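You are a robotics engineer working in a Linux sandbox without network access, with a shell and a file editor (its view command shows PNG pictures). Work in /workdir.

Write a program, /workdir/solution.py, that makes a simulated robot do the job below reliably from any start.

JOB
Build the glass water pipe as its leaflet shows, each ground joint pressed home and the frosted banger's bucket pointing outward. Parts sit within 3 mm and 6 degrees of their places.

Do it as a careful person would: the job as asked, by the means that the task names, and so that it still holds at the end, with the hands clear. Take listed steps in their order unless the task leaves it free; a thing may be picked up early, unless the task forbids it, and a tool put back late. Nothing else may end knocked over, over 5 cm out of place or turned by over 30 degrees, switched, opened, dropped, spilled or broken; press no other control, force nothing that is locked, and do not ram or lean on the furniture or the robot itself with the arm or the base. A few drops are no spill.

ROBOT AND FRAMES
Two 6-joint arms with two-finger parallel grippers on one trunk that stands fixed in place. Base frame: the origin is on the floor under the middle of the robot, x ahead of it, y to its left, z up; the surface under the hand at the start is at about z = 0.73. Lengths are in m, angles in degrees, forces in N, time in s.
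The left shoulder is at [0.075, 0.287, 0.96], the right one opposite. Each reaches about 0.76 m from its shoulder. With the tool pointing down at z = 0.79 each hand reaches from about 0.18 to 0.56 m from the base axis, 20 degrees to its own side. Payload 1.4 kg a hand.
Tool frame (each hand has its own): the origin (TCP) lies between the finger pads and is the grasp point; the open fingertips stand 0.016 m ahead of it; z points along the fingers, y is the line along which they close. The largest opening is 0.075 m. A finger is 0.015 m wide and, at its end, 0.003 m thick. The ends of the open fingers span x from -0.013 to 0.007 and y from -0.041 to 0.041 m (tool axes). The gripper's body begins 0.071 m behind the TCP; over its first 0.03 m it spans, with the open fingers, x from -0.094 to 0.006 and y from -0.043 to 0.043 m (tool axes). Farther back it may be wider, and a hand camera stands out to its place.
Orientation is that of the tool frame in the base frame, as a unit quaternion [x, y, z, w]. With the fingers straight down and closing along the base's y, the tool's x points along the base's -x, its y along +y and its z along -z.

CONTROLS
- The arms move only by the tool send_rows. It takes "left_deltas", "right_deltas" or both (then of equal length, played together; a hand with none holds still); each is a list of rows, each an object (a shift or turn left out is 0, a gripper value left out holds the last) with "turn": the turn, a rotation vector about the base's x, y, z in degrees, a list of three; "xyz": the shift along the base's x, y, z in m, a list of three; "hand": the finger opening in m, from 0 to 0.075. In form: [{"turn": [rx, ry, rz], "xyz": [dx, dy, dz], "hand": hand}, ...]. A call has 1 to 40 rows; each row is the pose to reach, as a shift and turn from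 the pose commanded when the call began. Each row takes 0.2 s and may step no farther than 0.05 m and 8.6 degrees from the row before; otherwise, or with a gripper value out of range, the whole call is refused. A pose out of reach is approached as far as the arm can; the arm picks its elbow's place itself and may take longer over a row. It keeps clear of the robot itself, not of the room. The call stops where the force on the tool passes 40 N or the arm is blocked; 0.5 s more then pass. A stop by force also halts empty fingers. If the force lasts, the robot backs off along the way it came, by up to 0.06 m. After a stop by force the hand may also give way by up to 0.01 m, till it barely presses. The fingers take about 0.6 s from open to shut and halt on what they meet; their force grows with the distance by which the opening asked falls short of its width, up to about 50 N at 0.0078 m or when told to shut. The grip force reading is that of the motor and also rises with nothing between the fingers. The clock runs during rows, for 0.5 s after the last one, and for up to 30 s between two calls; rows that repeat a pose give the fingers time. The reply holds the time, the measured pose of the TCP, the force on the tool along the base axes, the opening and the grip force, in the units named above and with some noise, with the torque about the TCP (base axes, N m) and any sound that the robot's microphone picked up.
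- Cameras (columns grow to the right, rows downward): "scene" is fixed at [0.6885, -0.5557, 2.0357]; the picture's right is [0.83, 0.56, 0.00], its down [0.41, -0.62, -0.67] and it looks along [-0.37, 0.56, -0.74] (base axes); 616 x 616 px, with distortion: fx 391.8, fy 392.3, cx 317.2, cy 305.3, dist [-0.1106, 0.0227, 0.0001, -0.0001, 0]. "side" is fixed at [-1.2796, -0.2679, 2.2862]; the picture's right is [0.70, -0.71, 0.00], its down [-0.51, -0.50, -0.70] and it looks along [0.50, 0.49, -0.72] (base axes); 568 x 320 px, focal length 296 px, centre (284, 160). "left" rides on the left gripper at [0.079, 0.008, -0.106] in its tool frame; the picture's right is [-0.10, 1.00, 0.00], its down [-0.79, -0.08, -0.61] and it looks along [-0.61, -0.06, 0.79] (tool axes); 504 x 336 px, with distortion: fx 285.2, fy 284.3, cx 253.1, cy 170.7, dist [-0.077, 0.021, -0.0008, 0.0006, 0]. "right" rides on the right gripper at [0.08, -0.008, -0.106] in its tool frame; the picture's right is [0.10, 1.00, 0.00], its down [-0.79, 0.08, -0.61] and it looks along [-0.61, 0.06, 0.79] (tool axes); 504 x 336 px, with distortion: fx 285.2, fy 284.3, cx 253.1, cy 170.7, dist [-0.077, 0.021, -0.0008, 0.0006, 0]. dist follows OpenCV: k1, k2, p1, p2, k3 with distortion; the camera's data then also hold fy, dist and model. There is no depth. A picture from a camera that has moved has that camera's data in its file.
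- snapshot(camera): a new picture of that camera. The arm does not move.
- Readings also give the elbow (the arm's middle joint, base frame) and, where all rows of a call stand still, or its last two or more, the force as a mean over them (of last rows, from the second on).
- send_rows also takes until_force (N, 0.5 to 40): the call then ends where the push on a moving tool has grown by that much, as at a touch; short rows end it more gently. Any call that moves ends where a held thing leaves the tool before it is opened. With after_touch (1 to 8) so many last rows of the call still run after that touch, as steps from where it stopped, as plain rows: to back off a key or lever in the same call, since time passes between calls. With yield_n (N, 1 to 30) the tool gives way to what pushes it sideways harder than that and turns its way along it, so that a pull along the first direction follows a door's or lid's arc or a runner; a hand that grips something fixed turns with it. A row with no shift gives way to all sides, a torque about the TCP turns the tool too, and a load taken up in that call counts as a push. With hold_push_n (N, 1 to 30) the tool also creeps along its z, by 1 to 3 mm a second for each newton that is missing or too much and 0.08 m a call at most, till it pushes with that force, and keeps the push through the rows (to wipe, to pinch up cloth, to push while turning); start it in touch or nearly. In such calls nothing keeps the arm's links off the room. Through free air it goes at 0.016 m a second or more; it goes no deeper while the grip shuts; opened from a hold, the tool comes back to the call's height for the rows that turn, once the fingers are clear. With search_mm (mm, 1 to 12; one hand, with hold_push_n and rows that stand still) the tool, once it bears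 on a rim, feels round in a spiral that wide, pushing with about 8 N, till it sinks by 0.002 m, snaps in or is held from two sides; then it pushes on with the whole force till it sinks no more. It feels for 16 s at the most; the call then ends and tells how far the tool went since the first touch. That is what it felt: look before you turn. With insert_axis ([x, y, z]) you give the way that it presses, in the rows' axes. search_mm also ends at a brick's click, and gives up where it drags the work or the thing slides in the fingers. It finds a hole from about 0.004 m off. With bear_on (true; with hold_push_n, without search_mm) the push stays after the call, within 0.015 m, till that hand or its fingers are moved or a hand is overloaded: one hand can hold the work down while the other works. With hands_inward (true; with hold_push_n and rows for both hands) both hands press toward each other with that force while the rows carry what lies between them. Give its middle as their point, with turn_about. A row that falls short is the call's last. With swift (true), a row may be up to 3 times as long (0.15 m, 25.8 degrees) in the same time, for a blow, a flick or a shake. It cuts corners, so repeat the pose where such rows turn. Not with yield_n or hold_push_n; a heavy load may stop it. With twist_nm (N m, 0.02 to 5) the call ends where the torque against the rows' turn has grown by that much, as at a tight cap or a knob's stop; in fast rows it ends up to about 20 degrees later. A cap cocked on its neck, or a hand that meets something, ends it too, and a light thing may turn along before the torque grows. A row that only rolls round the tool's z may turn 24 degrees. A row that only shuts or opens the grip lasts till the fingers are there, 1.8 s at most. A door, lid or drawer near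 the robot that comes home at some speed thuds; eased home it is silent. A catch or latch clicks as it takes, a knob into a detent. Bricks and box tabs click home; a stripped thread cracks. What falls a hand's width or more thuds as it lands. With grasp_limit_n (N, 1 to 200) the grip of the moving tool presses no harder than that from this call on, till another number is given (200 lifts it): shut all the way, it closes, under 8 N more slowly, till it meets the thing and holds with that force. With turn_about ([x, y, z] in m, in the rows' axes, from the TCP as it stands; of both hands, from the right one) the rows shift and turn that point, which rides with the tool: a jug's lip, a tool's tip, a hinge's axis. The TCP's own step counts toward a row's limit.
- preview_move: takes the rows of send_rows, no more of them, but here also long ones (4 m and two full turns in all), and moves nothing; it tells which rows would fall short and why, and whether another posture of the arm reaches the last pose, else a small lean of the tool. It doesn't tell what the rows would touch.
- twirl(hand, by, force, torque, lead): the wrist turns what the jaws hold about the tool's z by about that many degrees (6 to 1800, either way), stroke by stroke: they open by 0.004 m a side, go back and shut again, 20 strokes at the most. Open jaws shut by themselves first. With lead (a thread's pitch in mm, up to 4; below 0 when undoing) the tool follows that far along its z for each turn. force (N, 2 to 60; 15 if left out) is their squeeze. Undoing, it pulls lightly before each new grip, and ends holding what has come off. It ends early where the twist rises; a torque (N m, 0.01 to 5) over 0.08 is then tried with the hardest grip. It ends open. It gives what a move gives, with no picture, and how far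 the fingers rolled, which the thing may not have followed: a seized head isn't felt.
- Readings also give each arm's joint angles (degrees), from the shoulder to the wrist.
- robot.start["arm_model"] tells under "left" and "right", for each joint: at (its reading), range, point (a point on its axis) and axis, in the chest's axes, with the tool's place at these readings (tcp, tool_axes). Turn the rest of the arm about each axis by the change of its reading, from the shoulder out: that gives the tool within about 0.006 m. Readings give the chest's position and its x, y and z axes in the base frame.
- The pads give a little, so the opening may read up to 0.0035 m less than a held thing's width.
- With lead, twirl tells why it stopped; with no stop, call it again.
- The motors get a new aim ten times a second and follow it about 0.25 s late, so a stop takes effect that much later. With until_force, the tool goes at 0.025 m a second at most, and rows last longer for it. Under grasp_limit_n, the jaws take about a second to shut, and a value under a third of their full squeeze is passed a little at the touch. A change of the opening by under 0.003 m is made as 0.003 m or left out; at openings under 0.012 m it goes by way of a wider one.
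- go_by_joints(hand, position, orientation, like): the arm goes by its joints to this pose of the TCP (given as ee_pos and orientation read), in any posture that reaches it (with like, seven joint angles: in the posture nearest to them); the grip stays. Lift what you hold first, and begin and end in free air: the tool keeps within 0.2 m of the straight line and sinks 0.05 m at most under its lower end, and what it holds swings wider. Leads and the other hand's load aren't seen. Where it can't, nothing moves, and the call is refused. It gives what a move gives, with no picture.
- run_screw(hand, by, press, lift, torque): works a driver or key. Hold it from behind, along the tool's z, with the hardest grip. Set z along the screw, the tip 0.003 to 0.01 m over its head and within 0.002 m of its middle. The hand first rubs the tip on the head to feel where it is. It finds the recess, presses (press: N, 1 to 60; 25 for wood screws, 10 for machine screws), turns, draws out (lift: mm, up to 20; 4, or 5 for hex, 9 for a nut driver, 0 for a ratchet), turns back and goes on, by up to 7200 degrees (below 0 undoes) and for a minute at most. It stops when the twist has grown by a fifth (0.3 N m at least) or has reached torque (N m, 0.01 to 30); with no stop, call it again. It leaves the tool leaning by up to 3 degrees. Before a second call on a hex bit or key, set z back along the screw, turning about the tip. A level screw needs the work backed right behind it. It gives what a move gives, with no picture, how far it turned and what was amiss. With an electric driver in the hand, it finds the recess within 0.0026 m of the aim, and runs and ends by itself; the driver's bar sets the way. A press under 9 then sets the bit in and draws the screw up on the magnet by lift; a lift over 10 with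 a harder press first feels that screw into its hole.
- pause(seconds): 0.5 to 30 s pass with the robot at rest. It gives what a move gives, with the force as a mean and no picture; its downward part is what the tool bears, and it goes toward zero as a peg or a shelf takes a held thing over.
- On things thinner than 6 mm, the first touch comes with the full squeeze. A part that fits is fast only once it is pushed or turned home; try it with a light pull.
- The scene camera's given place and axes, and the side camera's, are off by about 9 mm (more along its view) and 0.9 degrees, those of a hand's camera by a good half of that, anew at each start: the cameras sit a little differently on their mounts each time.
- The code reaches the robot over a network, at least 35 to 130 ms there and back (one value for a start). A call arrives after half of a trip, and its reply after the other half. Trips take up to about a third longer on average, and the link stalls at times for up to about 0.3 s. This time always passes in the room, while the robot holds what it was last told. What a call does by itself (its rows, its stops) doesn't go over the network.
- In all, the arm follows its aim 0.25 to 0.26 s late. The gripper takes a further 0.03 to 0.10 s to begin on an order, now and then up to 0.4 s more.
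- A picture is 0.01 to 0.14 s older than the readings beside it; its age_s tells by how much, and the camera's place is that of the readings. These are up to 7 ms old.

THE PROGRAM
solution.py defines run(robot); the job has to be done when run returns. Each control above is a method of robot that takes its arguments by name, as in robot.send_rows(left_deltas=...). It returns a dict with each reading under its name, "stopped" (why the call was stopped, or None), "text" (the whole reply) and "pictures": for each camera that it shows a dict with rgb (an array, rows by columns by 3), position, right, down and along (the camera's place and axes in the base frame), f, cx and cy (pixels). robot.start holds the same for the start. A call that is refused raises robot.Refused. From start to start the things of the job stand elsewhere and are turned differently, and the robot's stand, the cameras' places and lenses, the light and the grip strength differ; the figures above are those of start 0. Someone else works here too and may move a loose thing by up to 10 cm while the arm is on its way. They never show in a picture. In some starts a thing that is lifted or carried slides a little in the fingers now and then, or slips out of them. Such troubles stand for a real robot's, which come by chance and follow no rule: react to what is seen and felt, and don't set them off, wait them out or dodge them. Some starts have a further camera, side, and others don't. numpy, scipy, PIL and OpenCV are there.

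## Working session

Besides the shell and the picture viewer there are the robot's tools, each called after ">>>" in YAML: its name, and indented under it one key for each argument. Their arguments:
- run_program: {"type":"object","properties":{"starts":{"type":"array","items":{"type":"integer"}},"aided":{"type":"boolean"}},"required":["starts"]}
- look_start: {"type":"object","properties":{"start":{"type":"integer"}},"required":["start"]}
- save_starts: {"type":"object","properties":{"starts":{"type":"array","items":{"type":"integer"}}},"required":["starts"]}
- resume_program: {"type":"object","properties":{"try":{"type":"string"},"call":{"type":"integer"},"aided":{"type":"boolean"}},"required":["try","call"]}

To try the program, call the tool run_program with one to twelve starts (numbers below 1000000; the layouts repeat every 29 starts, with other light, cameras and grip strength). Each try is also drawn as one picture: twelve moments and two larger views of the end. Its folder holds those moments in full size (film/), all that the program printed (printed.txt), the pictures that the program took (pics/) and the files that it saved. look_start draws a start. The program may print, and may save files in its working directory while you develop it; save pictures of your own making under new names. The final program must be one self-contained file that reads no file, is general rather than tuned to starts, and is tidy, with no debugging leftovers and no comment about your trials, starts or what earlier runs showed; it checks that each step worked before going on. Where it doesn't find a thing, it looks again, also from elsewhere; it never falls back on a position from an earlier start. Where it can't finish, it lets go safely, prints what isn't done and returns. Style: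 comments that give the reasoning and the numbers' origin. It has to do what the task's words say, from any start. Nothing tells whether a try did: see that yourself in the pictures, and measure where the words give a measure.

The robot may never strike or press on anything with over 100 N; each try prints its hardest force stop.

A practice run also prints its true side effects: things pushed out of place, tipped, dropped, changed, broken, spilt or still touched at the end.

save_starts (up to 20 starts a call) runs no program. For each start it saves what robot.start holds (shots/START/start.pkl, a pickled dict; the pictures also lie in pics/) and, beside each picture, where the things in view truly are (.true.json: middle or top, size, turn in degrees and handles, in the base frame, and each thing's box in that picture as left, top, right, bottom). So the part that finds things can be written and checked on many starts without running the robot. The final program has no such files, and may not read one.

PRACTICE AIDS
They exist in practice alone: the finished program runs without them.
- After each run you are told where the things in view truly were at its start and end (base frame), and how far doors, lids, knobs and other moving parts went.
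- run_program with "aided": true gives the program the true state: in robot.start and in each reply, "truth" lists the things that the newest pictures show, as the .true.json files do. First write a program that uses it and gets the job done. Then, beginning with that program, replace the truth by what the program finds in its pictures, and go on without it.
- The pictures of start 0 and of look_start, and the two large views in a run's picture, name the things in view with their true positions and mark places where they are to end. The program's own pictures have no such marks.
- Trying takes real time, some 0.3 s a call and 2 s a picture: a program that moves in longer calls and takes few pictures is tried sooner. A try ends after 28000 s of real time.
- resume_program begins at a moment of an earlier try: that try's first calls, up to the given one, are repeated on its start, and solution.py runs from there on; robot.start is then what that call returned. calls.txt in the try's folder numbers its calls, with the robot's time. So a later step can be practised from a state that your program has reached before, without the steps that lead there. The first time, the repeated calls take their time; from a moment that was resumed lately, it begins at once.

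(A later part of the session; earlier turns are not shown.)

View /tmp/a.png

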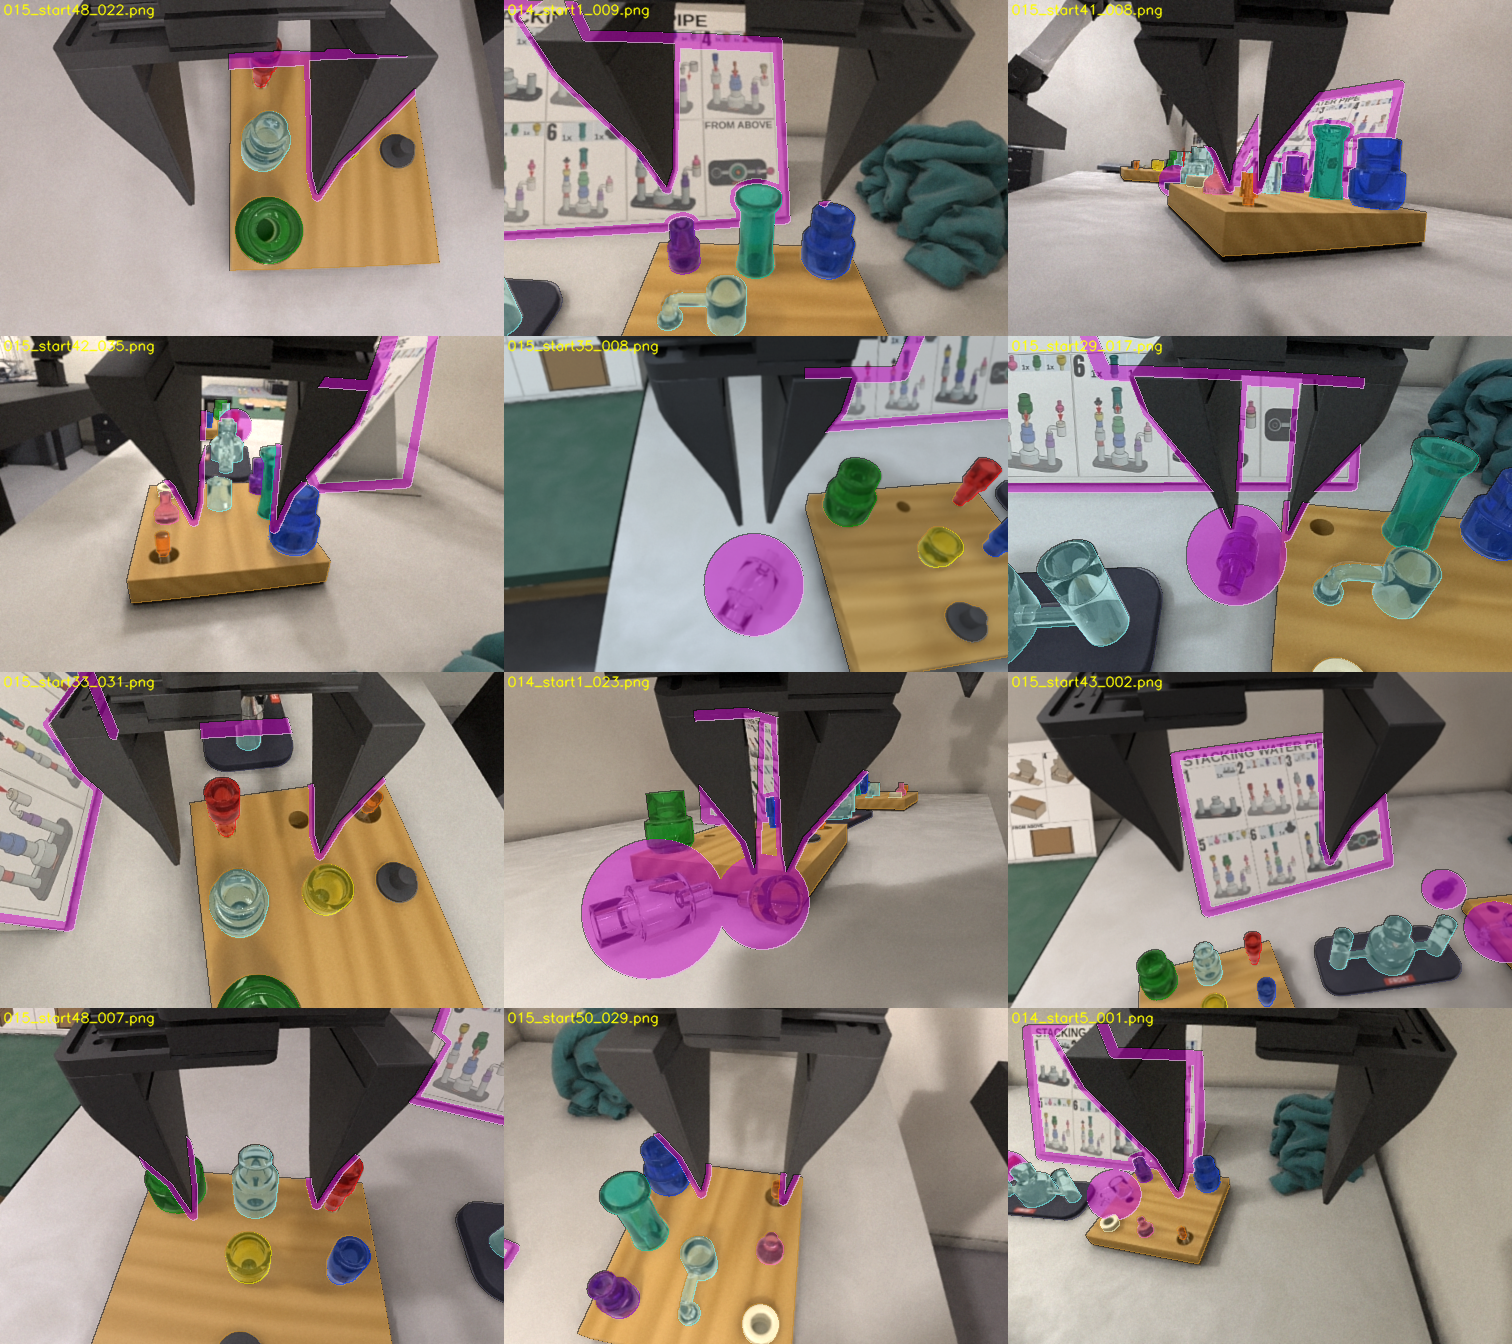

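```bash
cd /workdir; sed -i 's/(v.arm.hand()\[2:\],8,8)/(v.arm.hand()[2:],8,45)/' labels.py
cat > unet.py <<'E'
"""tiny U-Net with hand-written backprop (development)"""
import numpy as np,cv2
F=np.float32
WIDTHS=(16,24,32,32);CLASSES=15
def shapes(W=WIDTHS):
    S=[('in',3,12,W[0]),('e0',3,W[0],W[0])]
    for k in range(1,len(W)): S+=[('d%d'%k,1,4*W[k-1],W[k]),('e%d'%k,3,W[k],W[k])]
    S+=[('mid',3,W[-1],W[-1])]
    for k in range(len(W)-2,-1,-1): S+=[('u%d'%k,1,W[k+1],4*W[k]),('r%d'%k,3,W[k],W[k])]
    return S+[('mix',1,W[0],2*W[0]),('out',1,2*W[0],CLASSES)]
def init(rng,W=WIDTHS):
    P={}
    for n,k,c,d in shapes(W):
        g=.5 if n[0] in 'eru' or n=='mid' else .3 if n=='out' else 1
        P[n]=(rng.normal(size=(k,k,c,d))*g*np.sqrt(2/(k*k*c))).astype(F);P[n+'b']=np.zeros(d,F)
    return P
def fold(x):
    n,h,w,c=x.shape;return x.reshape(n,h//2,2,w//2,2*c).transpose(0,1,3,2,4).reshape(n,h//2,w//2,4*c)
def unfold(x):
    n,h,w,c=x.shape;return x.reshape(n,h,w,2,c//2).transpose(0,1,3,2,4).reshape(n,2*h,2*w,c//4)
from numpy.lib.stride_tricks import as_strided
def cols(x):
    n,h,w,c=x.shape;p=np.zeros((n,h+2,w+2,c),F);p[:,1:-1,1:-1]=x
    return np.ascontiguousarray(as_strided(p,(n,h+2,w,3*c),p.strides))
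def conv3(X,W):
    n,h2,w,c3=X.shape;X=X.reshape(n,-1,c3);W=W.reshape(3,c3,-1);m=(h2-2)*w
    y=X[:,:m]@W[0];y+=X[:,w:m+w]@W[1];y+=X[:,2*w:]@W[2]
    return y.reshape(n,h2-2,w,-1)
class Net:
    def __init__(s,P): s.P=P;s.G={k:np.zeros_like(v) for k,v in P.items()};s.depth=sum(k[0]=='d' and k[-1]!='b' for k in P)
    def conv(s,n,x):
        W=s.P[n]
        if len(W)==1: s.c[n]=x;y=(x.reshape(-1,x.shape[-1])@W[0,0]).reshape(x.shape[:3]+(-1,))
        else: X=s.c[n]=cols(x);y=conv3(X,W)
        y+=s.P[n+'b'];return y
    def back(s,n,g,need=True):
        W=s.P[n];X=s.c[n];G=g.reshape(-1,g.shape[-1]);s.G[n+'b']+=np.ones(len(G),F)@G
        if len(W)==1: s.G[n][0,0]+=X.reshape(len(G),-1).T@G;return (G@W[0,0].T).reshape(X.shape)
        N,h,w,d=g.shape;Xf=X.reshape(N,-1,X.shape[-1]);gf=g.reshape(N,-1,d)
        for k in range(3): s.G[n][k]+=(Xf[:,k*w:(k+h)*w].transpose(0,2,1)@gf).sum(0).reshape(3,-1,d)
        if need: return conv3(cols(g),np.ascontiguousarray(W[::-1,::-1].transpose(0,1,3,2)))
    def relu(s,n,y): np.maximum(y,0,out=y);s.a[n]=y;return y
    def res(s,n,x): y=s.conv(n,x);y+=x;return s.relu(n,y)
    def resb(s,n,g): g*=s.a[n]>0;o=s.back(n,g);o+=g;return o
    def forward(s,x):
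        s.c={};s.a={};x=s.res('e0',s.relu('in',s.conv('in',fold(x))));skips=[]
        for k in range(1,s.depth+1): skips.append(x);x=s.res('e%d'%k,s.relu('d%d'%k,s.conv('d%d'%k,fold(x))))
        x=s.res('mid',x)
        for k in range(s.depth-1,-1,-1): y=unfold(s.conv('u%d'%k,x));y+=skips[k];x=s.res('r%d'%k,s.relu('u%d'%k,y))
        return s.conv('out',s.relu('mix',s.conv('mix',x)))
    def backward(s,g):
        g=s.back('out',g);g*=s.a['mix']>0;g=s.back('mix',g);sk=[]
        for k in range(s.depth): g=s.resb('r%d'%k,g);g*=s.a['u%d'%k]>0;sk.append(g);g=s.back('u%d'%k,fold(g))
        g=s.resb('mid',g)
        for k in range(s.depth,0,-1): g=s.resb('e%d'%k,g);g*=s.a['d%d'%k]>0;g=unfold(s.back('d%d'%k,g));g+=sk[k-1]
        g=s.resb('e0',g);g*=s.a['in']>0;s.back('in',g,False)
MIX=np.array([[1,1,1],[4,0,-4],[-3,6,-3]],F).T
def white_of(rgb): return np.percentile(rgb[::4,::4].mean(2),85)
def prepare(rgb,white): return (np.sqrt(np.maximum(rgb,0)/F(white)+F(.02))-F(.7))@MIX
def softmax(z): z=z-z.max(-1,keepdims=True);np.exp(z,out=z);z/=z.sum(-1,keepdims=True);return z
def infer(P,rgb):
    x=np.pad(prepare(rgb.astype(F),white_of(rgb)),((0,-rgb.shape[0]%32),(0,-rgb.shape[1]%32),(0,0)))
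    return softmax(Net(P).forward(x[None].astype(F))[0,:rgb.shape[0]//2,:rgb.shape[1]//2])
E
cat > train.py <<'E'
import os;os.environ['OMP_NUM_THREADS']=os.environ['OPENBLAS_NUM_THREADS']='1'
import sys,glob,time,pickle,argparse,multiprocessing as mp
from unet import *
cv2.setNumThreads(1)
ap=argparse.ArgumentParser();ap.add_argument('out');ap.add_argument('--init');ap.add_argument('--minutes',type=float,default=30);ap.add_argument('--lr',type=float,default=.012)
ap.add_argument('--procs',type=int,default=1);ap.add_argument('--widths',default='16,24,32,32');ap.add_argument('--val',default='start41');ap.add_argument('--batch',type=int,default=8);ap.add_argument('--quant',type=float,default=0);ap.add_argument('--wd',type=float,default=.02)
A=ap.parse_args();S=160
files=sorted(glob.glob('lab/*.png'));val=[f for f in files if any(v in f for v in A.val.split(','))];files=[f for f in files if f not in val]
CW=np.array([1,1,1,1.5,3,2,2,2,2,2,3,2,3,3,2.5],F)
def index(f):
    im=cv2.imread(f,-1);l=im[::4,::4,3];out={}
    for c in range(1,15):
        yx=np.argwhere(l==c)
        if len(yx)>3: out[c]=(yx[np.random.default_rng(0).integers(len(yx),size=16)]*4).astype('i2'),len(yx)
    return white_of(im[...,:3]),out
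key=str([(f,os.path.getmtime(f)) for f in files]);cache='/tmp/train_cache.npy'
if not os.path.exists(cache+'.pkl') or pickle.load(open(cache+'.pkl','rb'))[0]!=key:
    M=np.lib.format.open_memmap(cache,'w+','u1',(len(files),336,504,4))
    for k,f in enumerate(files): M[k]=cv2.imread(f,-1)
    M.flush();del M;pickle.dump((key,[index(f) for f in files]),open(cache+'.pkl','wb'))
IDX=pickle.load(open(cache+'.pkl','rb'))[1];M=np.load(cache,mmap_mode='r')
byclass={c:np.array([k for k,(_,o) in enumerate(IDX) if c in o]) for c in range(1,15)}
bycum={c:np.cumsum([min(IDX[k][1][c][1],300)**.5 for k in ks]) for c,ks in byclass.items()}
PC=np.array([2.2,.7,.8,1,5,1,1.3,.6,.6,1,1.3,1,1,1.2,1]);PC/=PC.sum()
EYE=np.r_[np.eye(15,dtype=F),np.zeros((241,15),F)]
def targets(l):
    t=EYE[l[::2,::2]]+EYE[l[1::2,::2]];t+=EYE[l[::2,1::2]];t+=EYE[l[1::2,1::2]];t*=F(.25)
    bad=(l==255);h=np.ascontiguousarray(l[::2,::2]);k=np.ones((3,3),'u1');edge=cv2.dilate(np.where(h==255,0,h).astype('u1'),k)!=cv2.erode(h,k);edge&=h!=255
    w=cv2.dilate(t@CW,k)*(1+2*edge)*~(bad[::2,::2]|bad[1::2,::2]|bad[::2,1::2]|bad[1::2,1::2]);return t,w.astype(F)
def crop(rng,NOISE):
    c=rng.choice(15,p=PC)
    if c==0: k=rng.integers(len(M));ctr=rng.uniform((40,40),(464,296))
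    else: k=byclass[c][np.searchsorted(bycum[c],rng.random()*bycum[c][-1])];ctr=IDX[k][1][c][0][rng.integers(16)][::-1]+rng.normal(size=2)*25
    ctr=np.clip(ctr,(55,55),(449,281));a=rng.normal()*.25 if rng.random()<.75 else rng.uniform(-3.2,3.2);sc=np.exp(rng.uniform(-.3,.25))
    R=sc*np.array([[np.cos(a),-np.sin(a)],[np.sin(a),np.cos(a)]])*(rng.choice((-1,1)),1);T=np.c_[R,ctr-R@(S/2,S/2)];src=np.asarray(M[k])
    im=cv2.warpAffine(src,T,(S,S),flags=cv2.INTER_CUBIC|cv2.WARP_INVERSE_MAP,borderMode=cv2.BORDER_REPLICATE)[...,:3].astype(F)
    ll=cv2.warpAffine(np.ascontiguousarray(src[...,3]),T,(S,S),flags=cv2.INTER_NEAREST|cv2.WARP_INVERSE_MAP,borderValue=255)
    inside=cv2.warpAffine(np.ones((336,504),'u1'),T,(S,S),flags=cv2.INTER_NEAREST|cv2.WARP_INVERSE_MAP)
    r=rng.random()
    if r<.25: im=cv2.GaussianBlur(im,(0,0),rng.uniform(.4,.9))
    elif r<.45: im=im+F(rng.uniform(0,1))*(im-cv2.GaussianBlur(im,(0,0),1))
    sat=np.exp(rng.normal()*.1);C=(np.eye(3)*sat+(1-sat)/3)*np.exp(rng.normal(size=3)*.035+np.array([1,0,-1])*rng.normal()*.04)
    im=im@C.astype(F);o=rng.integers(256,size=2);im+=NOISE[o[0]:o[0]+S,o[1]:o[1]+S]*F(rng.random()**2*5)
    white=IDX[k][0]*np.exp(rng.normal()*.13);im=(np.maximum(im,0)/F(white))**F(np.exp(rng.normal()*.08))
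    return prepare(im,1)*inside[...,None],*targets(ll)
def quantised(P,q):
    Q={}
    for k,v in P.items():
        st=q*np.sqrt((v**2).mean())*(.3 if k in('in','out','mix') else 1) if v.ndim==4 else 0;Q[k]=(np.round(v/st)*st).astype(F) if st else v
    return Q
def gradient(P,rng,NOISE):
    net=Net(quantised(P,A.quant) if A.quant else P);L=0
    for _ in range(A.batch):
        x,t,w=crop(rng,NOISE);p=softmax(net.forward(x[None]))[0]
        L+=-((t*np.log(p+1e-7))@np.ones(15,F)*w).mean()/A.batch;p-=t;p*=(w/F(w.size))[...,None];net.backward(p[None])
    return net.G,L
def validate(P):
    I=np.zeros(15);U=np.zeros(15);L=0
    for f in val[::max(1,len(val)//40)]:
        im=cv2.imread(f,-1);p=infer(P,im[...,:3]);t,w=targets(im[...,3]);m=w>0;I+=np.minimum(p,t)[m].sum(0);U+=np.maximum(p,t)[m].sum(0)
    return ' '.join('%.0f'%x for x in 1000*I/(U+1e-9))
def polar(G):
    X=G/(np.linalg.norm(G)+1e-9);tr=X.shape[0]>X.shape[1];X=X.T if tr else X
    for _ in range(5): B=X@X.T;X=3.4445*X+(-4.775*B+2.0315*B@B)@X
    return X.T if tr else X
def worker(conn,seed):
    rng=np.random.default_rng(seed);N=noise(rng)
    while True: conn.send(gradient(conn.recv(),rng,N))
def noise(rng): return (rng.normal(size=(256+S,256+S,3))*.6+rng.normal(size=(256+S,256+S,1))*.8).astype(F)
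rng=np.random.default_rng(int(time.time()));N=noise(rng);P=pickle.load(open(A.init,'rb')) if A.init else init(rng,tuple(map(int,A.widths.split(','))))
print('params',sum(v.size for v in P.values()),'pictures',len(files),len(val),flush=True);conns=[]
for k in range(A.procs-1): a,b=mp.Pipe();mp.Process(target=worker,args=(b,rng.integers(1e9)),daemon=True).start();conns.append(a)
m={k:np.zeros_like(v) for k,v in P.items()};v2={k:np.zeros_like(v) for k,v in P.items()};t0=time.time();step=0;Ls=[];nxt=.02
while (u:=(time.time()-t0)/60/A.minutes)<1:
    for c in conns: c.send(P)
    G,L=gradient(P,rng,N)
    for c in conns:
        g,l=c.recv();L=(L+l)/2
        for k in G: G[k]+=g[k]
    step+=1;Ls.append(L);lr=A.lr*min(1,step/100)*min(1,(1-u)/.75+.01);nrm=np.sqrt(sum((g**2).sum() for g in G.values()));avg=nrm if step==1 else .98*avg+.02*min(nrm,2*avg)
    for k in P:
        g=G[k]*F(min(1,1.5*avg/nrm));m[k]=F(.9)*m[k]+F(.1)*g
        if g.ndim==4 and k!='out': P[k]*=F(1-lr*A.wd);P[k]-=(lr*polar((.9*m[k]+.1*g).reshape(-1,g.shape[-1])).reshape(g.shape)).astype(F)
        else: v2[k]=F(.99)*v2[k]+F(.01)*g*g;P[k]-=(lr*.2*m[k]/(np.sqrt(v2[k]/(1-.99**step))+1e-8)).astype(F)
    if u>nxt: nxt+=.1;print('%.2f'%u,step,'loss %.4f'%np.mean(Ls),validate(quantised(P,A.quant) if A.quant else P),flush=True);Ls=[];pickle.dump(P,open(A.out+'.part','wb'))
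pickle.dump(P,open(A.out,'wb'));print('end',step,validate(quantised(P,A.quant) if A.quant else P))
E
export OMP_NUM_THREADS=1
(python3 labels.py data/014_* data/015_start{29,33,35,36,40}.pkl > /tmp/s1.txt &) ; python3 labels.py data/015_start{41,42,43,44,48,50,51}.pkl >/dev/null; sleep 8
python3 - <<'E'
from unet import *
import time
rng=np.random.default_rng(0);P=init(rng);x=rng.normal(size=(1,32,32,3)).astype(F);n=Net(P);y=n.forward(x);g=rng.normal(size=y.shape).astype(F);n.backward(g.copy())
for k in ('in','e1','d2','u1','r0','mid','e0b'):
    d=rng.normal(size=P[k].shape).astype(F)*1e-4;f=lambda s:(Net({**P,k:P[k]+s*d}).forward(x).astype('d')*g).sum()
    print(k,(f(1)-f(-1))/2,(n.G[k]*d).sum())
x=rng.normal(size=(1,160,160,3)).astype(F);t=time.time()
for _ in range(20): y=n.forward(x);n.backward(y)
print((time.time()-t)/20)
E
python3 train.py net/t.pkl --minutes 1.5
```

```text
in 0.0036834244573054065 0.0032803575
e1 -0.025003466762296256 -0.024687365
d2 -0.004100561055135898 -0.004258412
u1 -0.0018713743477505318 -0.0009553712
r0 -0.020900251604869524 -0.01955173
mid 0.001801404059477818 0.0018595676
e0b 0.0004955092218885682 0.00049974525
0.010040879249572754
params 72615 pictures 543 46
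0.02 23 loss 4.0970 70 39 51 23 28 6 4 7 6 5 2 4 2 2 2
0.12 108 loss 2.7901 737 25 705 77 91 43 196 442 272 383 20 31 29 30 6
0.22 195 loss 1.5293 723 96 776 153 189 447 509 438 153 476 146 409 102 166 13
0.32 282 loss 1.1386 838 147 687 184 258 622 699 679 175 709 398 483 334 528 49
0.42 364 loss 0.9481 892 314 877 218 398 651 628 693 268 751 477 659 467 513 225
0.52 446 loss 0.8526 882 408 868 308 397 751 758 749 245 843 470 699 553 626 176
0.62 527 loss 0.8292 783 548 891 181 310 727 796 796 505 871 497 749 553 647 355
0.72 611 loss 0.7678 905 528 892 318 437 633 801 676 542 835 537 769 505 719 395
0.82 693 loss 0.7024 858 670 895 251 423 747 849 709 487 873 495 782 564 712 392
0.92 776 loss 0.6915 914 724 916 353 537 806 841 806 548 878 564 825 650 718 535
end 837 909 723 907 349 506 785 861 833 626 880 550 819 623 754 490
```

```bash
cd /workdir; nohup python3 train.py net/v0.pkl --minutes 35 > net/v0.log 2>&1 &
sleep 1; cat runs/015_start43/printed.txt | head -20; python3 - <<'E'
import pickle
R=pickle.load(open('/workdir/runs/015_start43/rec.pkl','rb'))
e=[e for e in R['rec'] if e['call']=='send_rows'][3];print(e['r']['text']);print(list(e['r']))
e=[e for e in R['rec'] if e['call']=='snapshot'][3];print(e['r']['text']);print(e['r']['truth'][0]);print({k:v for k,v in next(iter(e['pics'].values())).items() if k!='rgb'})
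E
```

```text
loose reclaim catcher [0.519, -0.207, 0.745] 90 -60.0 [0.73, 0.76]
loose frosted banger [0.399, -0.219, 0.764] 14 -96.0 [0.729, 0.799]
layout [([0.398, -0.03], 0), ([0.331, 0.234], 11), ([0.384, -0.316], -1), ([0.676, 0.077], 13)]
done 187.3
clock: 11.9
left_ee_pos: [0.2696, 0.1777, 1.07]
left_orientation: [0.001, 0.991, -0.004, 0.131]
left_contact_force: [-0.6, 0.3, -0.9]
left_torque: [0.0, 0.02, 0.01]
left_opening: 0.0749
left_finger_force: 0.0
left_joint angles: [30.0, -6.7, 0.0, 89.1, 84.2, 97.1, 29.1]
left_elbow: [0.051, 0.305, 1.222]
right_ee_pos: [0.2708, -0.1803, 1.0685]
right_orientation: [0.0, 0.991, 0.004, 0.131]
right_contact_force: [1.6, -0.3, 0.8]
right_torque: [0.0, 0.04, 0.06]
right_opening: 0.0749
right_finger_force: 0.0
right_joint angles: [29.4, -6.8, 0.0, 89.6, 83.8, 96.9, 28.5]
right_elbow: [0.0501, -0.3059, 1.2221]
right joints allow a turn about the tool's z of: [90.0, -160.0]
chest position: [0.0001, 0.0001, 0.96]
chest axes: [[1.0, 0.0, 0.0], [0.0, 1.0, 0.0], [0.0, 0.0, 1.0]]
['stopped', 'text', 'clock', 'left_ee_pos', 'left_orientation', 'left_contact_force', 'left_torque', 'left_opening', 'left_finger_force', 'left_joint angles', 'left_elbow', 'right_ee_pos', 'right_orientation', 'right_contact_force', 'right_torque', 'right_opening', 'right_finger_force', 'right_joint angles', 'right_elbow', "right joints allow a turn about the tool's z of", 'chest position', 'chest axes', 'truth']
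taken
{'name': 'honeycomb diffuser', 'centre': [0.283, 0.155, 0.757], 'size': [0.026, 0.026, 0.047], 'yaw': -79.0, 'tilt': 0, 'foot_top_z': [0.734, 0.781]}
{'position': array([ 0.1671, -0.1886,  1.1501]), 'right': array([-0.0963,  0.9951, -0.0201]), 'down': array([0.6004, 0.0742, 0.7963]), 'along': array([ 0.7939,  0.0646, -0.6045]), 'f': 285.2, 'cx': 253.1, 'cy': 170.7, 'fy': 284.3, 'dist': array([-0.077 ,  0.021 , -0.0008,  0.0006,  0.    ]), 'model': 'radial', 'age_s': 0.109}
```

```bash
cd /workdir; grep -v truth runs/012_start17/printed.txt | cut -c1-150 | sed -n '1,12p;13,75p' ; cat net/v0.log
```

```text
===== first diffuser plan 0.98 [ 10.  -7. -40.]
  grip 0.0118 42.1  [-0.6 -0.2 -2. ]
   before t=23.4  F [-2.   1.1 -0.9] left [-0.3 -0.1 31.1] tilt 0.1
   down to 22 t=25.1  F [-0.9  0.9  0.5] left [ 1.  -1.6 26.9] tilt 0.4
   before t=28.4  F [ 0.9 -1.1 -0.3] left [ 1.3 -0.  31.2] tilt 0.1
   down to 22 t=30.1  F [-0.7  0.   0.6] left [ 1.2 -1.  25.1] tilt 0.3
   down to 3 t=32.2  F [ 0.5 -0.6  0.4] left [0.6 0.1 3.2] tilt 0.2
   down to -2 t=33.8  F [-0.9  1.   2.1] left [ 0.6 -0.5  0.4] tilt 0.1
   push 4 t=35.5  F [-1.9  1.3  5.9] left [ 1.1  0.  -0.4] tilt 0.0
   push 8 t=37.0  F [-1.2  0.5  9.8] left [ 0.9  0.3 -0.7] tilt 0.1
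   push 12 t=38.6  F [-0.9  0.7 13.3] left [ 0.4 -0.  -1.1] tilt 0.0
   eased t=40.6  F [ 0.3 -0.6  2.1] left [ 1.1 -0.9  0.3] tilt 0.3
   opened t=41.8  F [ 0.8 -0.7  0.7] left [ 2.1 -0.8 -1.5] tilt 0.6
===== reclaim catcher plan 0.93 [10. 45. 40.]
  grip 0.0213 42.4  [-1.3  0.  -1.7]
   before t=67.0  F [ 2.4  2.  -0.9] left [ 0.7 -0.9 22.3] tilt 0.2
   down to 15 t=68.7  F [0.7 0.3 0.1] left [ 0.4 -0.8 17.2] tilt 0.3
   down to 3 t=70.4  F [-0.4 -0.5  0.5] left [-0.2 -1.2  5.3] tilt 0.5
   down to -2 t=72.0  F [0.4 0.1 4.8] left [ 0.1 -0.   2.5] tilt 0.4
   push 4 t=73.6  F [-0.2  0.   6.5] left [ 0.5 -0.8  2.1] tilt 0.5
   push 8 t=75.2  F [ 0.6  0.6 10.9] left [ 0.5 -0.7  1.4] tilt 0.5
   push 12 t=76.8 heard: snap F [ 0.6  0.6 13.9] left [-0.  -1.1 -0.1] tilt 0.4
   push 16 t=78.4  F [-0.3  0.1 17.6] left [-0.4 -1.  -0.5] tilt 0.4
   push 20 t=80.0  F [-0.5 -0.1 20.8] left [-0.2 -1.4 -0.9] tilt 0.2
   push 25 t=81.5  F [-1.2 -0.8 24.9] left [-2.4 -2.2 -2.8] tilt 0.3
   eased t=83.5  F [-0.8 -0.6  3.3] left [ 0.4 -0.3  1.7] tilt 0.5
   opened t=84.7  F [ 0.4 -0.   1.3] left [ 3.7 -1.2 -0.8] tilt 1.1
===== long downstem plan 0.98 [ 10.  -7. -30.]
  grip 0.0224 43.0  [ 1.1 -0.1 -0.1]
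   before t=109.7  F [ 0.1 -0.2  0.5] left [ 0.9  0.6 59.8] tilt 0.2
   down to 50 t=111.3  F [ 0.2 -0.1  0.7] left [ 0.8  0.9 50.3] tilt 0.2
   down to 15 t=114.1  F [-0.2 -0.3  0.8] left [ 0.9  0.8 14.8] tilt 0.1
   down to 3 t=115.7  F [ 0.3 -0.5  2.5] left [-0.1  0.7  3.9] tilt 0.2
   down to -2 t=117.2  F [ 0.9 -0.6  4.5] left [0.  0.6 3.7] tilt 0.2
   push 4 t=118.9  F [-0.3 -0.2  7.6] left [0.  0.6 3.1] tilt 0.1
   push 8 t=120.4 heard: snap F [-0.7  0.3 10.6] left [-0.6  0.5  2.2] tilt 0.1
   push 12 t=122.0  F [-0.3  0.2 15.6] left [-0.9  0.4  1.8] tilt 0.1
   push 16 t=123.6  F [-1.   0.7 19.4] left [-1.5  0.7  1.1] tilt 0.2
   push 20 t=125.2  F [-2.2  1.6 22.3] left [-1.5  1.2  0.8] tilt 0.3
   push 25 t=126.7  F [-1.6  0.5 26.9] left [-3.5  2.8 -0.7] tilt 0.6
   eased t=128.8  F [ 0.  -0.3  3.5] left [-0.1  0.7  2.4] tilt 0.1
   opened t=129.9  F [ 0.5 -0.3  1.5] left [ 1.6 -0.3  1.3] tilt 0.5
===== frosted banger plan 0.87 [ 15. -15. -20.]
  grip 0.0251 42.7  [-2.5  0.3 -0.2]
   before t=157.3  F [-1.2 -0.6 -0.4] left [-0.3  0.1 23.9] tilt 0.3
   down to 15 t=159.0  F [0.4 0.3 0.6] left [ 0.2  0.5 18.1] tilt 0.1
   down to 3 t=160.8  F [0.3 0.6 1. ] left [-0.7  0.2  4.9] tilt 0.3
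   down to -2 t=162.3  F [0.6 0.8 4.4] left [-0.8  1.2  1.7] tilt 0.5
   push 4 t=164.0  F [-1.   0.2  6.1] left [-0.6  0.6  0.2] tilt 0.4
   push 8 t=165.6  F [-1.3  0.5  9.2] left [-0.9 -0.  -1.6] tilt 0.1
   push 12 t=167.2 heard: snap F [ 0.1  1.3 13.7] left [-1.4 -0.5 -3.1] tilt 0.1
   push 16 t=168.8  F [-1.5  1.6 16.5] left [-0.7 -1.5 -4.3] tilt 0.6
   push 20 t=170.3  F [-1.1  2.2 18.8] left [-0.7 -2.6 -5.8] tilt 1.3
   push 25 t=171.6 stopped in row 3 (right hand): the held thing left the tool; the commanded pose is now the measured one F [-0.1 -0.2 -0.4] left [ -
   eased t=173.5  F [-0.6 -0.5 -1.1] left [ -3.7  -3.6 -10.7] tilt 1.3
   opened t=174.9  F [ 0.6  0.4 -0.4] left [-3.4 -3.4 -9. ] tilt 1.2
===== blue chamber plan 0.91 [ 10. -35.  41.]
  grip 0.0372 42.6  [-0.3  1.   0.6]
   before t=201.8  F [-0.9 -0.7 -1.7] left [ 1.3  0.3 26.2] tilt 0.2
   down to 15 t=203.5  F [ 2.4  1.8 -0.4] left [ 0.6  0.5 16.3] tilt 0.2
   down to 3 t=205.2  F [0.8 0.9 0.1] left [0.2 0.2 4.2] tilt 0.2
   down to -2 t=206.8  F [0.8 0.6 1.3] left [-0.1  0.1  1.2] tilt 0.2
   push 4 t=208.5  F [0.  0.  4.8] left [ 0.2 -0.7  0.5] tilt 0.4
   push 8 t=210.1  F [1.4 1.4 9.2] left [-0.2 -0.6 -0.2] tilt 0.3
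   push 12 t=211.6  F [-2.1 -1.6 10.5] left [-0.7 -0.9 -0.9] tilt 0.1
   push 16 t=213.2 heard: snap F [ 0.   0.1 15.4] left [-1.3 -0.8 -2.5] tilt 0.3
   push 20 t=214.8  F [ 1.1  1.  20.2] left [-1.3 -1.  -3. ] tilt 0.3
   push 25 t=216.4  F [ 0.  -0.1 23.6] left [-1.3 -1.9 -4.3] tilt 0.3
   eased t=218.4  F [1.5 1.5 0.8] left [ 0.3 -0.3  0. ] tilt 0.5
   opened t=219.6  F [-0.8 -0.6 -0.2] left [0.5 0.1 0.3] tilt 0.6
===== small ash catcher plan 0.98 [ 10.   3. -29.]
  grip 0.0258 42.7  [-1.4 -0.4 -1.6]
   before t=245.9  F [-2.2  2.5 -2.9] left [ 1.   0.1 23.4] tilt 0.1
   down to 15 t=247.6  F [0.1 0.1 0.5] left [ 1.1 -0.9 18.1] tilt 0.1
   down to 3 t=249.4  F [ 0.6 -0.2  0.8] left [-0.2  0.   2.4] tilt 0.2
params 72615 pictures 543 46
0.02 481 loss 1.5815 688 341 896 128 225 651 443 681 258 830 363 558 337 175 409
```

```bash
cd /workdir; cp -r src old/src_v2; python3 - <<'E'
p='src/50_world.py';s=open(p).read()
# --- Body
s=s.replace('''        self.parent, self.local = None, None
        self.round = len(solids) == 1 and isinstance(solids[0], Lathe)
        self.skin = np.concatenate([carry(solid.pose, solid.skin()) for solid in solids])
        self.middle = (self.skin.min(0) + self.skin.max(0)) / 2

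    @property
    def known(self):
        return self.local is not None and (self.parent is None or self.parent.known)
''','''        self.parent, self.local, self.missed = None, None, False
        self.round = len(solids) == 1 and isinstance(solids[0], Lathe)
        self.looks = sorted({solid.look for solid in solids})
        self.skin = np.concatenate([carry(solid.pose, solid.skin()) for solid in solids])
        self.middle = (self.skin.min(0) + self.skin.max(0)) / 2
        self.radius = length(self.skin - self.middle).max()

    @property
    def known(self):
        return self.local is not None and (self.parent is None or self.parent.known)

    @property
    def lost(self):
        """A thing that was missed at its place stays an obstacle there until it is found again."""
        return self.local is None or self.missed or self.parent is not None and self.parent.lost
''')
s=s.replace("    known = True\n","    known, lost = True, False\n")
a=s.index('    def put(self');b=s.index('    def age(self')
s=s[:a]+'''    def put(self, body, parent, pose, spread, about=None):
        """Start afresh with this body at pose."""
        body.parent, body.missed = parent, False
        body.local = pose if parent is None else inverse(parent.pose) @ pose
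        self.covariance[body.states] = 0
        self.covariance[:, body.states] = 0
        self.loosen(body, spread, about)

    def loosen(self, body, spread, about=None):
        """Allow for a shift (mm) and a turn (degrees) in the frame about, or else upright about its middle."""
        about = frame(body.centre) if about is None else about
        root = adjoint(inverse(body.pose) @ about) * spread * np.repeat([MM, DEG], 3)
        root[5] *= not body.round
        self.covariance[body.states, body.states] += root @ root.T

    def save(self):
        return self.covariance.copy(), [(node, vars(node).copy()) for node in self.nodes]

    def restore(self, saved):
        self.covariance = saved[0].copy()
        for node, state in saved[1]:
            vars(node).update(state)

'''+s[b:]
a=s.index('    def screens(self');b=s.index('class Lens')
s=s[:a]+'''    def screens(self, arm):
        """Every solid that can hide a thing from this arm's camera, as (owner, solid, pose)."""
        other = self.arms[-arm.side]
        groups = ([(body, body.solids, body.pose) for body in self.bodies.values() if not body.lost]
                  + [(arm, *group) for group in arm.hand()] + [(other, *group) for group in other.whole()])
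        return [(owner, solid, pose) for owner, solids, pose in groups for solid in solids]

    def outlines(self, view, bodies, spacing=4):
        """Where the bodies show against another look, a point each spacing pixels:
        world points, pixels, outward normals, looks and the index of the body."""
        camera = view.arm.camera
        eye, found = camera[:3, 3], [np.zeros((0, 11))]
        for index, body in enumerate(bodies):
            for solid in body.solids:
                place = body.pose @ solid.pose
                ahead = carry(inverse(camera) @ place, solid.middle)
                if ahead[2] + solid.radius < 0.02 or np.hypot(*ahead[:2]) - 1.6 * solid.radius > 1.2 * ahead[2]:
                    continue
                step = spacing * max(length(ahead), 0.08) / view.focal * (1.5 if isinstance(solid, Block) else 1)
                points, along, outward = solid.outline(carry(inverse(place), eye), step)
                found.append(np.c_[carry(place, points), along @ place[:3, :3].T, outward @ place[:3, :3].T,
                                   np.tile((solid.look, index), (len(points), 1))])
        found = np.concatenate(found)
        pixels, normals, keep = view.normals(camera, found[:, :3], found[:, 3:6], found[:, 6:9])
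        points, pixels, normals, (looks, owners) = found[keep, :3], pixels[keep], normals[keep], found[keep, 9:].T.astype(int)
        rays = view.rays(camera, np.concatenate([pixels + by * normals for by in (0.4, 2.5, -1.5)]))
        keep, distance = np.ones(len(points), bool), length(points - eye) - 0.7 * MM
        for owner, solid, pose in self.screens(view.arm):
            beside, outside, inside = first_hit([solid], pose, eye, rays).reshape(3, -1)
            alike, own = looks == solid.look, owners == (bodies.index(owner) if owner in bodies else -1)
            keep &= np.where(alike & own, np.isinf(beside),
                             (np.minimum(outside, inside) > distance) & (np.isinf(outside) | ~alike))
        return points[keep], pixels[keep], normals[keep], looks[keep], owners[keep]

    def measure(self, view, bodies):
        """For each body in view and for the camera's own fingers: the outline (pixels, normals, looks), how
        a motion of the body against the camera shifts it, and how the states make that motion."""
        arm, terms = view.arm, {}
        points, pixels, normals, looks, owners = self.outlines(view, bodies)
        pieces = [(body, *(each[owners == k] for each in (points, pixels, normals, looks))) for k, body in enumerate(bodies)]
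        live = arm is self.arms[arm.side]
        if live:
            points, along, outward = arm.finger_outline()
            pixels, normals, keep = view.normals(arm.mount, points, along, outward)
            pieces.append((arm, carry(arm.pose, points[keep]), pixels[keep], normals[keep], np.full(keep.sum(), OTHER)))
        for body, points, *outline in pieces:
            if len(points) > 3:
                pull = view.gradients(arm.camera, points, outline[1])
                chain = body.sensitivity(self.size) - live * arm.camera_sensitivity(self.size)
                terms[view, body] = outline, np.c_[pull, np.cross(points, pull)], chain
        return terms

    def fit(self, views, bodies):
        """Update from these views, seeking each outline within ever fewer pixels. An outline
        that still disagrees in the end belongs to something that has moved, and is left out."""
        saved = [node.save() for node in self.nodes]
        values, vectors = np.linalg.eigh(self.covariance)
        root = (vectors * np.sqrt(np.maximum(values, 0)))[:, values > 1e-14]
        step, information, widest = np.zeros(root.shape[1]), np.eye(root.shape[1]), np.inf
        for most in (45, 30, 18, 10, 5, 3):
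            if most > 1.5 * widest:
                continue
            terms, widest = [], 0
            for view in views:
                for outline, slopes, chain in self.measure(view, bodies).values():
                    chain = chain @ root
                    reach = min(most, 8 + 4 * np.sqrt((slopes @ (chain @ chain.T) * slopes).sum(1).mean()))
                    misfit, trust = view.edges(*outline, int(reach))
                    widest = max(widest, reach)
                    if most > 5 or ((abs(misfit) < most / 2) & (trust > 0)).mean() > 0.3:
                        terms.append((misfit, trust, slopes, chain, max(0.6, reach / 5)))
            start = step
            for _ in range(4):
                information, pull = np.eye(len(step)), -step
                for misfit, trust, slopes, chain, scale in terms:
                    left = misfit - slopes @ (chain @ (step - start))
                    # Neighbouring points share their errors: an outline counts as some 25 points at most.
                    weight = trust / (1 + (left / scale) ** 2) ** 1.5 / (scale ** 2 * (1 + len(left) / 25))
                    information = information + chain.T @ (slopes.T @ (weight[:, None] * slopes)) @ chain
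                    pull = pull + chain.T @ (slopes.T @ (weight * left))
                step = step + np.linalg.solve(information, pull)
            change = root @ step
            for node, before in zip(self.nodes, saved):
                node.restore(before, change[node.states])
        self.covariance = root @ np.linalg.solve(information, root.T)
        return step @ step


'''
open(p,'w').write(s)
old=open('old/src_v2/50_world.py').read()
lens=old[old.index('class Lens'):old.index('def sample')]
head='''# ----------------------------------------------------------------------------- seeing

def segment(rgb):
    """The chance of each look, for blocks of 2 x 2 pixels, by the small U-Net at the end of this file.
    Glass has no colour or edge of its own to go by, so it has to be told from its surroundings."""
    layers = iter(network())

    def layer(x):
        kernel, bias = next(layers)
        rim = len(kernel) // 2
        windows = sliding_window_view(np.pad(x, ((rim, rim), (rim, rim), (0, 0))), kernel.shape[:2], (0, 1))
        return np.tensordot(windows, kernel, ((3, 4, 2), (0, 1, 2))) + bias

    def block(x):
        x = np.maximum(x, 0)
        return np.maximum(x + layer(x), 0)

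    def fold(x):
        return x.reshape(len(x) // 2, 2, x.shape[1] // 2, -1).swapaxes(1, 2).reshape(len(x) // 2, x.shape[1] // 2, -1)

    def unfold(x):
        return x.reshape(*x.shape[:2], 2, -1).swapaxes(1, 2).reshape(2 * len(x), 2 * x.shape[1], -1)

    rows, columns = rgb.shape[:2]
    x = (np.sqrt(rgb / white_of(rgb) + 0.02) - 0.7) @ np.array([[1, 1, 1], [4, 0, -4], [-3, 6, -3]]).T
    levels = [np.pad(x.astype(np.float32), ((0, -rows % 16), (0, -columns % 16), (0, 0)))]
    for _ in range(4):
        levels.append(block(layer(fold(levels[-1]))))
    x = block(levels.pop())
    for finer in levels[:0:-1]:
        x = block(unfold(layer(x)) + finer)
    x = layer(np.maximum(layer(x), 0))[:rows // 2, :columns // 2]
    x = np.exp(x - x.max(2, keepdims=True))
    return np.moveaxis(x / x.sum(2, keepdims=True), 2, 0).copy()


def white_of(rgb):
    """The brightness of the table and the wall, which fill most of any picture."""
    return max(np.percentile(rgb[::4, ::4].mean(2), 85), 1)


def sample(image, pixels):
    pixels = np.asarray(pixels, np.float32)
    return cv2.remap(image, pixels[..., 0], pixels[..., 1], cv2.INTER_LINEAR, borderMode=cv2.BORDER_REPLICATE)


'''
lens=lens.replace('class Lens:','class View:').replace('with the way between points and pixels','with what it shows and the way between points and pixels')
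lens=lens.replace('''        self.extent = np.array(self.rgb.shape[1::-1])
''','''        self.extent = np.array(self.rgb.shape[1::-1])
        self.chances = segment(self.rgb)
        # The fingers are dark; their edge lies half way between the darkest and the brightest nearby.
        shade = cv2.GaussianBlur((self.rgb.mean(2) / white_of(self.rgb)).astype(np.float32), (0, 0), 0.7)
        low, high = cv2.erode(shade, np.ones((7, 7))), cv2.dilate(shade, np.ones((7, 7)))
        self.darkness = 0.5 + 2 * (np.where((low < 0.45) & (high - low > 0.2), (low + high) / 2, 0.45) - shade)

    def chance(self, look, pixels):
        return sample(self.darkness, pixels) if look == OTHER else sample(self.chances[look], (pixels - 0.5) / 2)

    def edges(self, pixels, normals, looks, reach):
        """How far out along each normal its look ends, the nearest end within reach, and how sharply (0: not at all)."""
        steps = np.arange(-reach, reach + 1)
        spots = pixels[:, None] + normals[:, None] * steps[:, None]
        profiles = np.zeros(spots.shape[:2])
        for look in set(looks):
            profiles[looks == look] = self.chance(look, spots[looks == look])
        inner, outer = profiles[:, :-1] - 0.5, 0.5 - profiles[:, 1:]
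        ends = (inner >= 0) & (outer > 0) & self.inside(spots[:, 1:], 1)
        places = steps[:-1] + inner / np.maximum(inner + outer, 1e-9) * ends
        nearest = np.arange(len(pixels)), np.where(ends, abs(places), np.inf).argmin(1)
        return places[nearest], ends[nearest] * np.clip((inner + outer)[nearest] / 0.25, 0, 1)
''')
open('src/52_view.py','w').write(head+lens)
p='src/00_head.py';s=open(p).read()
s=s.replace('import cv2\nimport numpy as np\n','import base64\nimport copy\nimport functools\nimport lzma\n\nimport cv2\nimport numpy as np\nfrom numpy.lib.stride_tricks import sliding_window_view\n');open(p,'w').write(s)
p='src/55_plan.py';s=open(p).read()
s=s.replace('''            hidden += np.any([first_hit(solids, pose, target + offset, -sights) < far * distance
                              for owner, solids, pose in''','''            hidden += np.any([first_hit([solid], pose, target + offset, -sights) < far * distance
                              for owner, solid, pose in''');open(p,'w').write(s)
E
cat > export.py <<'E'
import sys,pickle,lzma,base64,textwrap,numpy as np
P=pickle.load(open(sys.argv[1],'rb'));q=float(sys.argv[2]) if len(sys.argv)>2 else .05
names=[k for k,v in P.items() if v.ndim==4];shapes=[(P[k].shape[0],*P[k].shape[2:]) for k in names];fl=[];ints=[]
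for k in names:
    v=P[k];st=q*np.sqrt((v**2).mean())*(.3 if k in('in','out','mix') else 1);st=max(st,abs(v).max()/127);ints.append(np.round(v/st).astype('i1').ravel());fl+=[st,*P[k+'b']]
blob=base64.b85encode(lzma.compress(np.concatenate(ints).tobytes()+np.array(fl,'<f2').tobytes(),filters=[dict(id=lzma.FILTER_LZMA2,preset=9,lc=0,pb=0,nice_len=273)])).decode()
open('src/90_network.py','w').write('''# ----------------------------------------------------------------------------- the network

# Kernel width, inputs and outputs of each layer, in the order in which segment uses them.
LAYERS = %s


@functools.cache
def network():
    """Kernel and bias of each layer. WEIGHTS holds all kernels as bytes, then each layer's scale and bias."""
    packed = lzma.decompress(base64.b85decode("".join(WEIGHTS.split())))
    ends = np.cumsum([width * width * inputs * outputs for width, inputs, outputs in LAYERS])
    kernels = np.split(np.frombuffer(packed[:ends[-1]], np.int8), ends)
    extras = np.split(np.frombuffer(packed[ends[-1]:], "<f2").astype(np.float32), np.cumsum([1 + size[2] for size in LAYERS]))
    return [(kernel.reshape(size[0], *size) * extra[0], extra[1:]) for size, kernel, extra in zip(LAYERS, kernels, extras)]


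# Fitted to hand-camera pictures of the kit in which the shapes above, at their poses, gave each pixel's look.
WEIGHTS = """
%s
"""
'''%('\n          '.join(textwrap.wrap(str(shapes).replace(', ',',~').replace('),~','), '),108)).replace('~',' '),'\n'.join(blob[i:i+120] for i in range(0,len(blob),120))))
print(len(blob))
E
cat net/v0.log; python3 export.py net/v0.pkl.part; head -c 900 src/90_network.py
```

```text
params 72615 pictures 543 46
0.02 481 loss 1.5815 688 341 896 128 225 651 443 681 258 830 363 558 337 175 409
0.12 2971 loss 0.6286 947 606 923 578 610 707 813 840 602 873 532 762 660 677 434
74140
# ----------------------------------------------------------------------------- the network

# Kernel width, inputs and outputs of each layer, in the order in which segment uses them.
LAYERS = [(3, 12, 16), (3, 16, 16), (1, 64, 24), (3, 24, 24), (1, 96, 32), (3, 32, 32), (1, 128, 32), (3, 32, 32),
          (3, 32, 32), (1, 32, 128), (3, 32, 32), (1, 32, 96), (3, 24, 24), (1, 24, 64), (3, 16, 16), (1, 16, 32),
          (1, 32, 15)]


@functools.cache
def network():
    """Kernel and bias of each layer. WEIGHTS holds all kernels as bytes, then each layer's scale and bias."""
    packed = lzma.decompress(base64.b85decode("".join(WEIGHTS.split())))
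    ends = np.cumsum([width * width * inputs * outputs for width, inputs, outputs in LAYERS])
    kernels = np.split(np.frombuffer(packed[:ends[-1]], np.int8), ends)
    extras = np.split(np.frombuffer(packed[ends[-1]:], "<f2").astype(np.float32
```

```bash
ps aux | grep train.py | head -2; cat /workdir/net/v0.log
```

```text
agent     3996  0.0  0.0   4324  2648 ?        S    20:59   0:00 grep train.py
params 72615 pictures 543 46
0.02 481 loss 1.5815 688 341 896 128 225 651 443 681 258 830 363 558 337 175 409
0.12 2971 loss 0.6286 947 606 923 578 610 707 813 840 602 873 532 762 660 677 434
```

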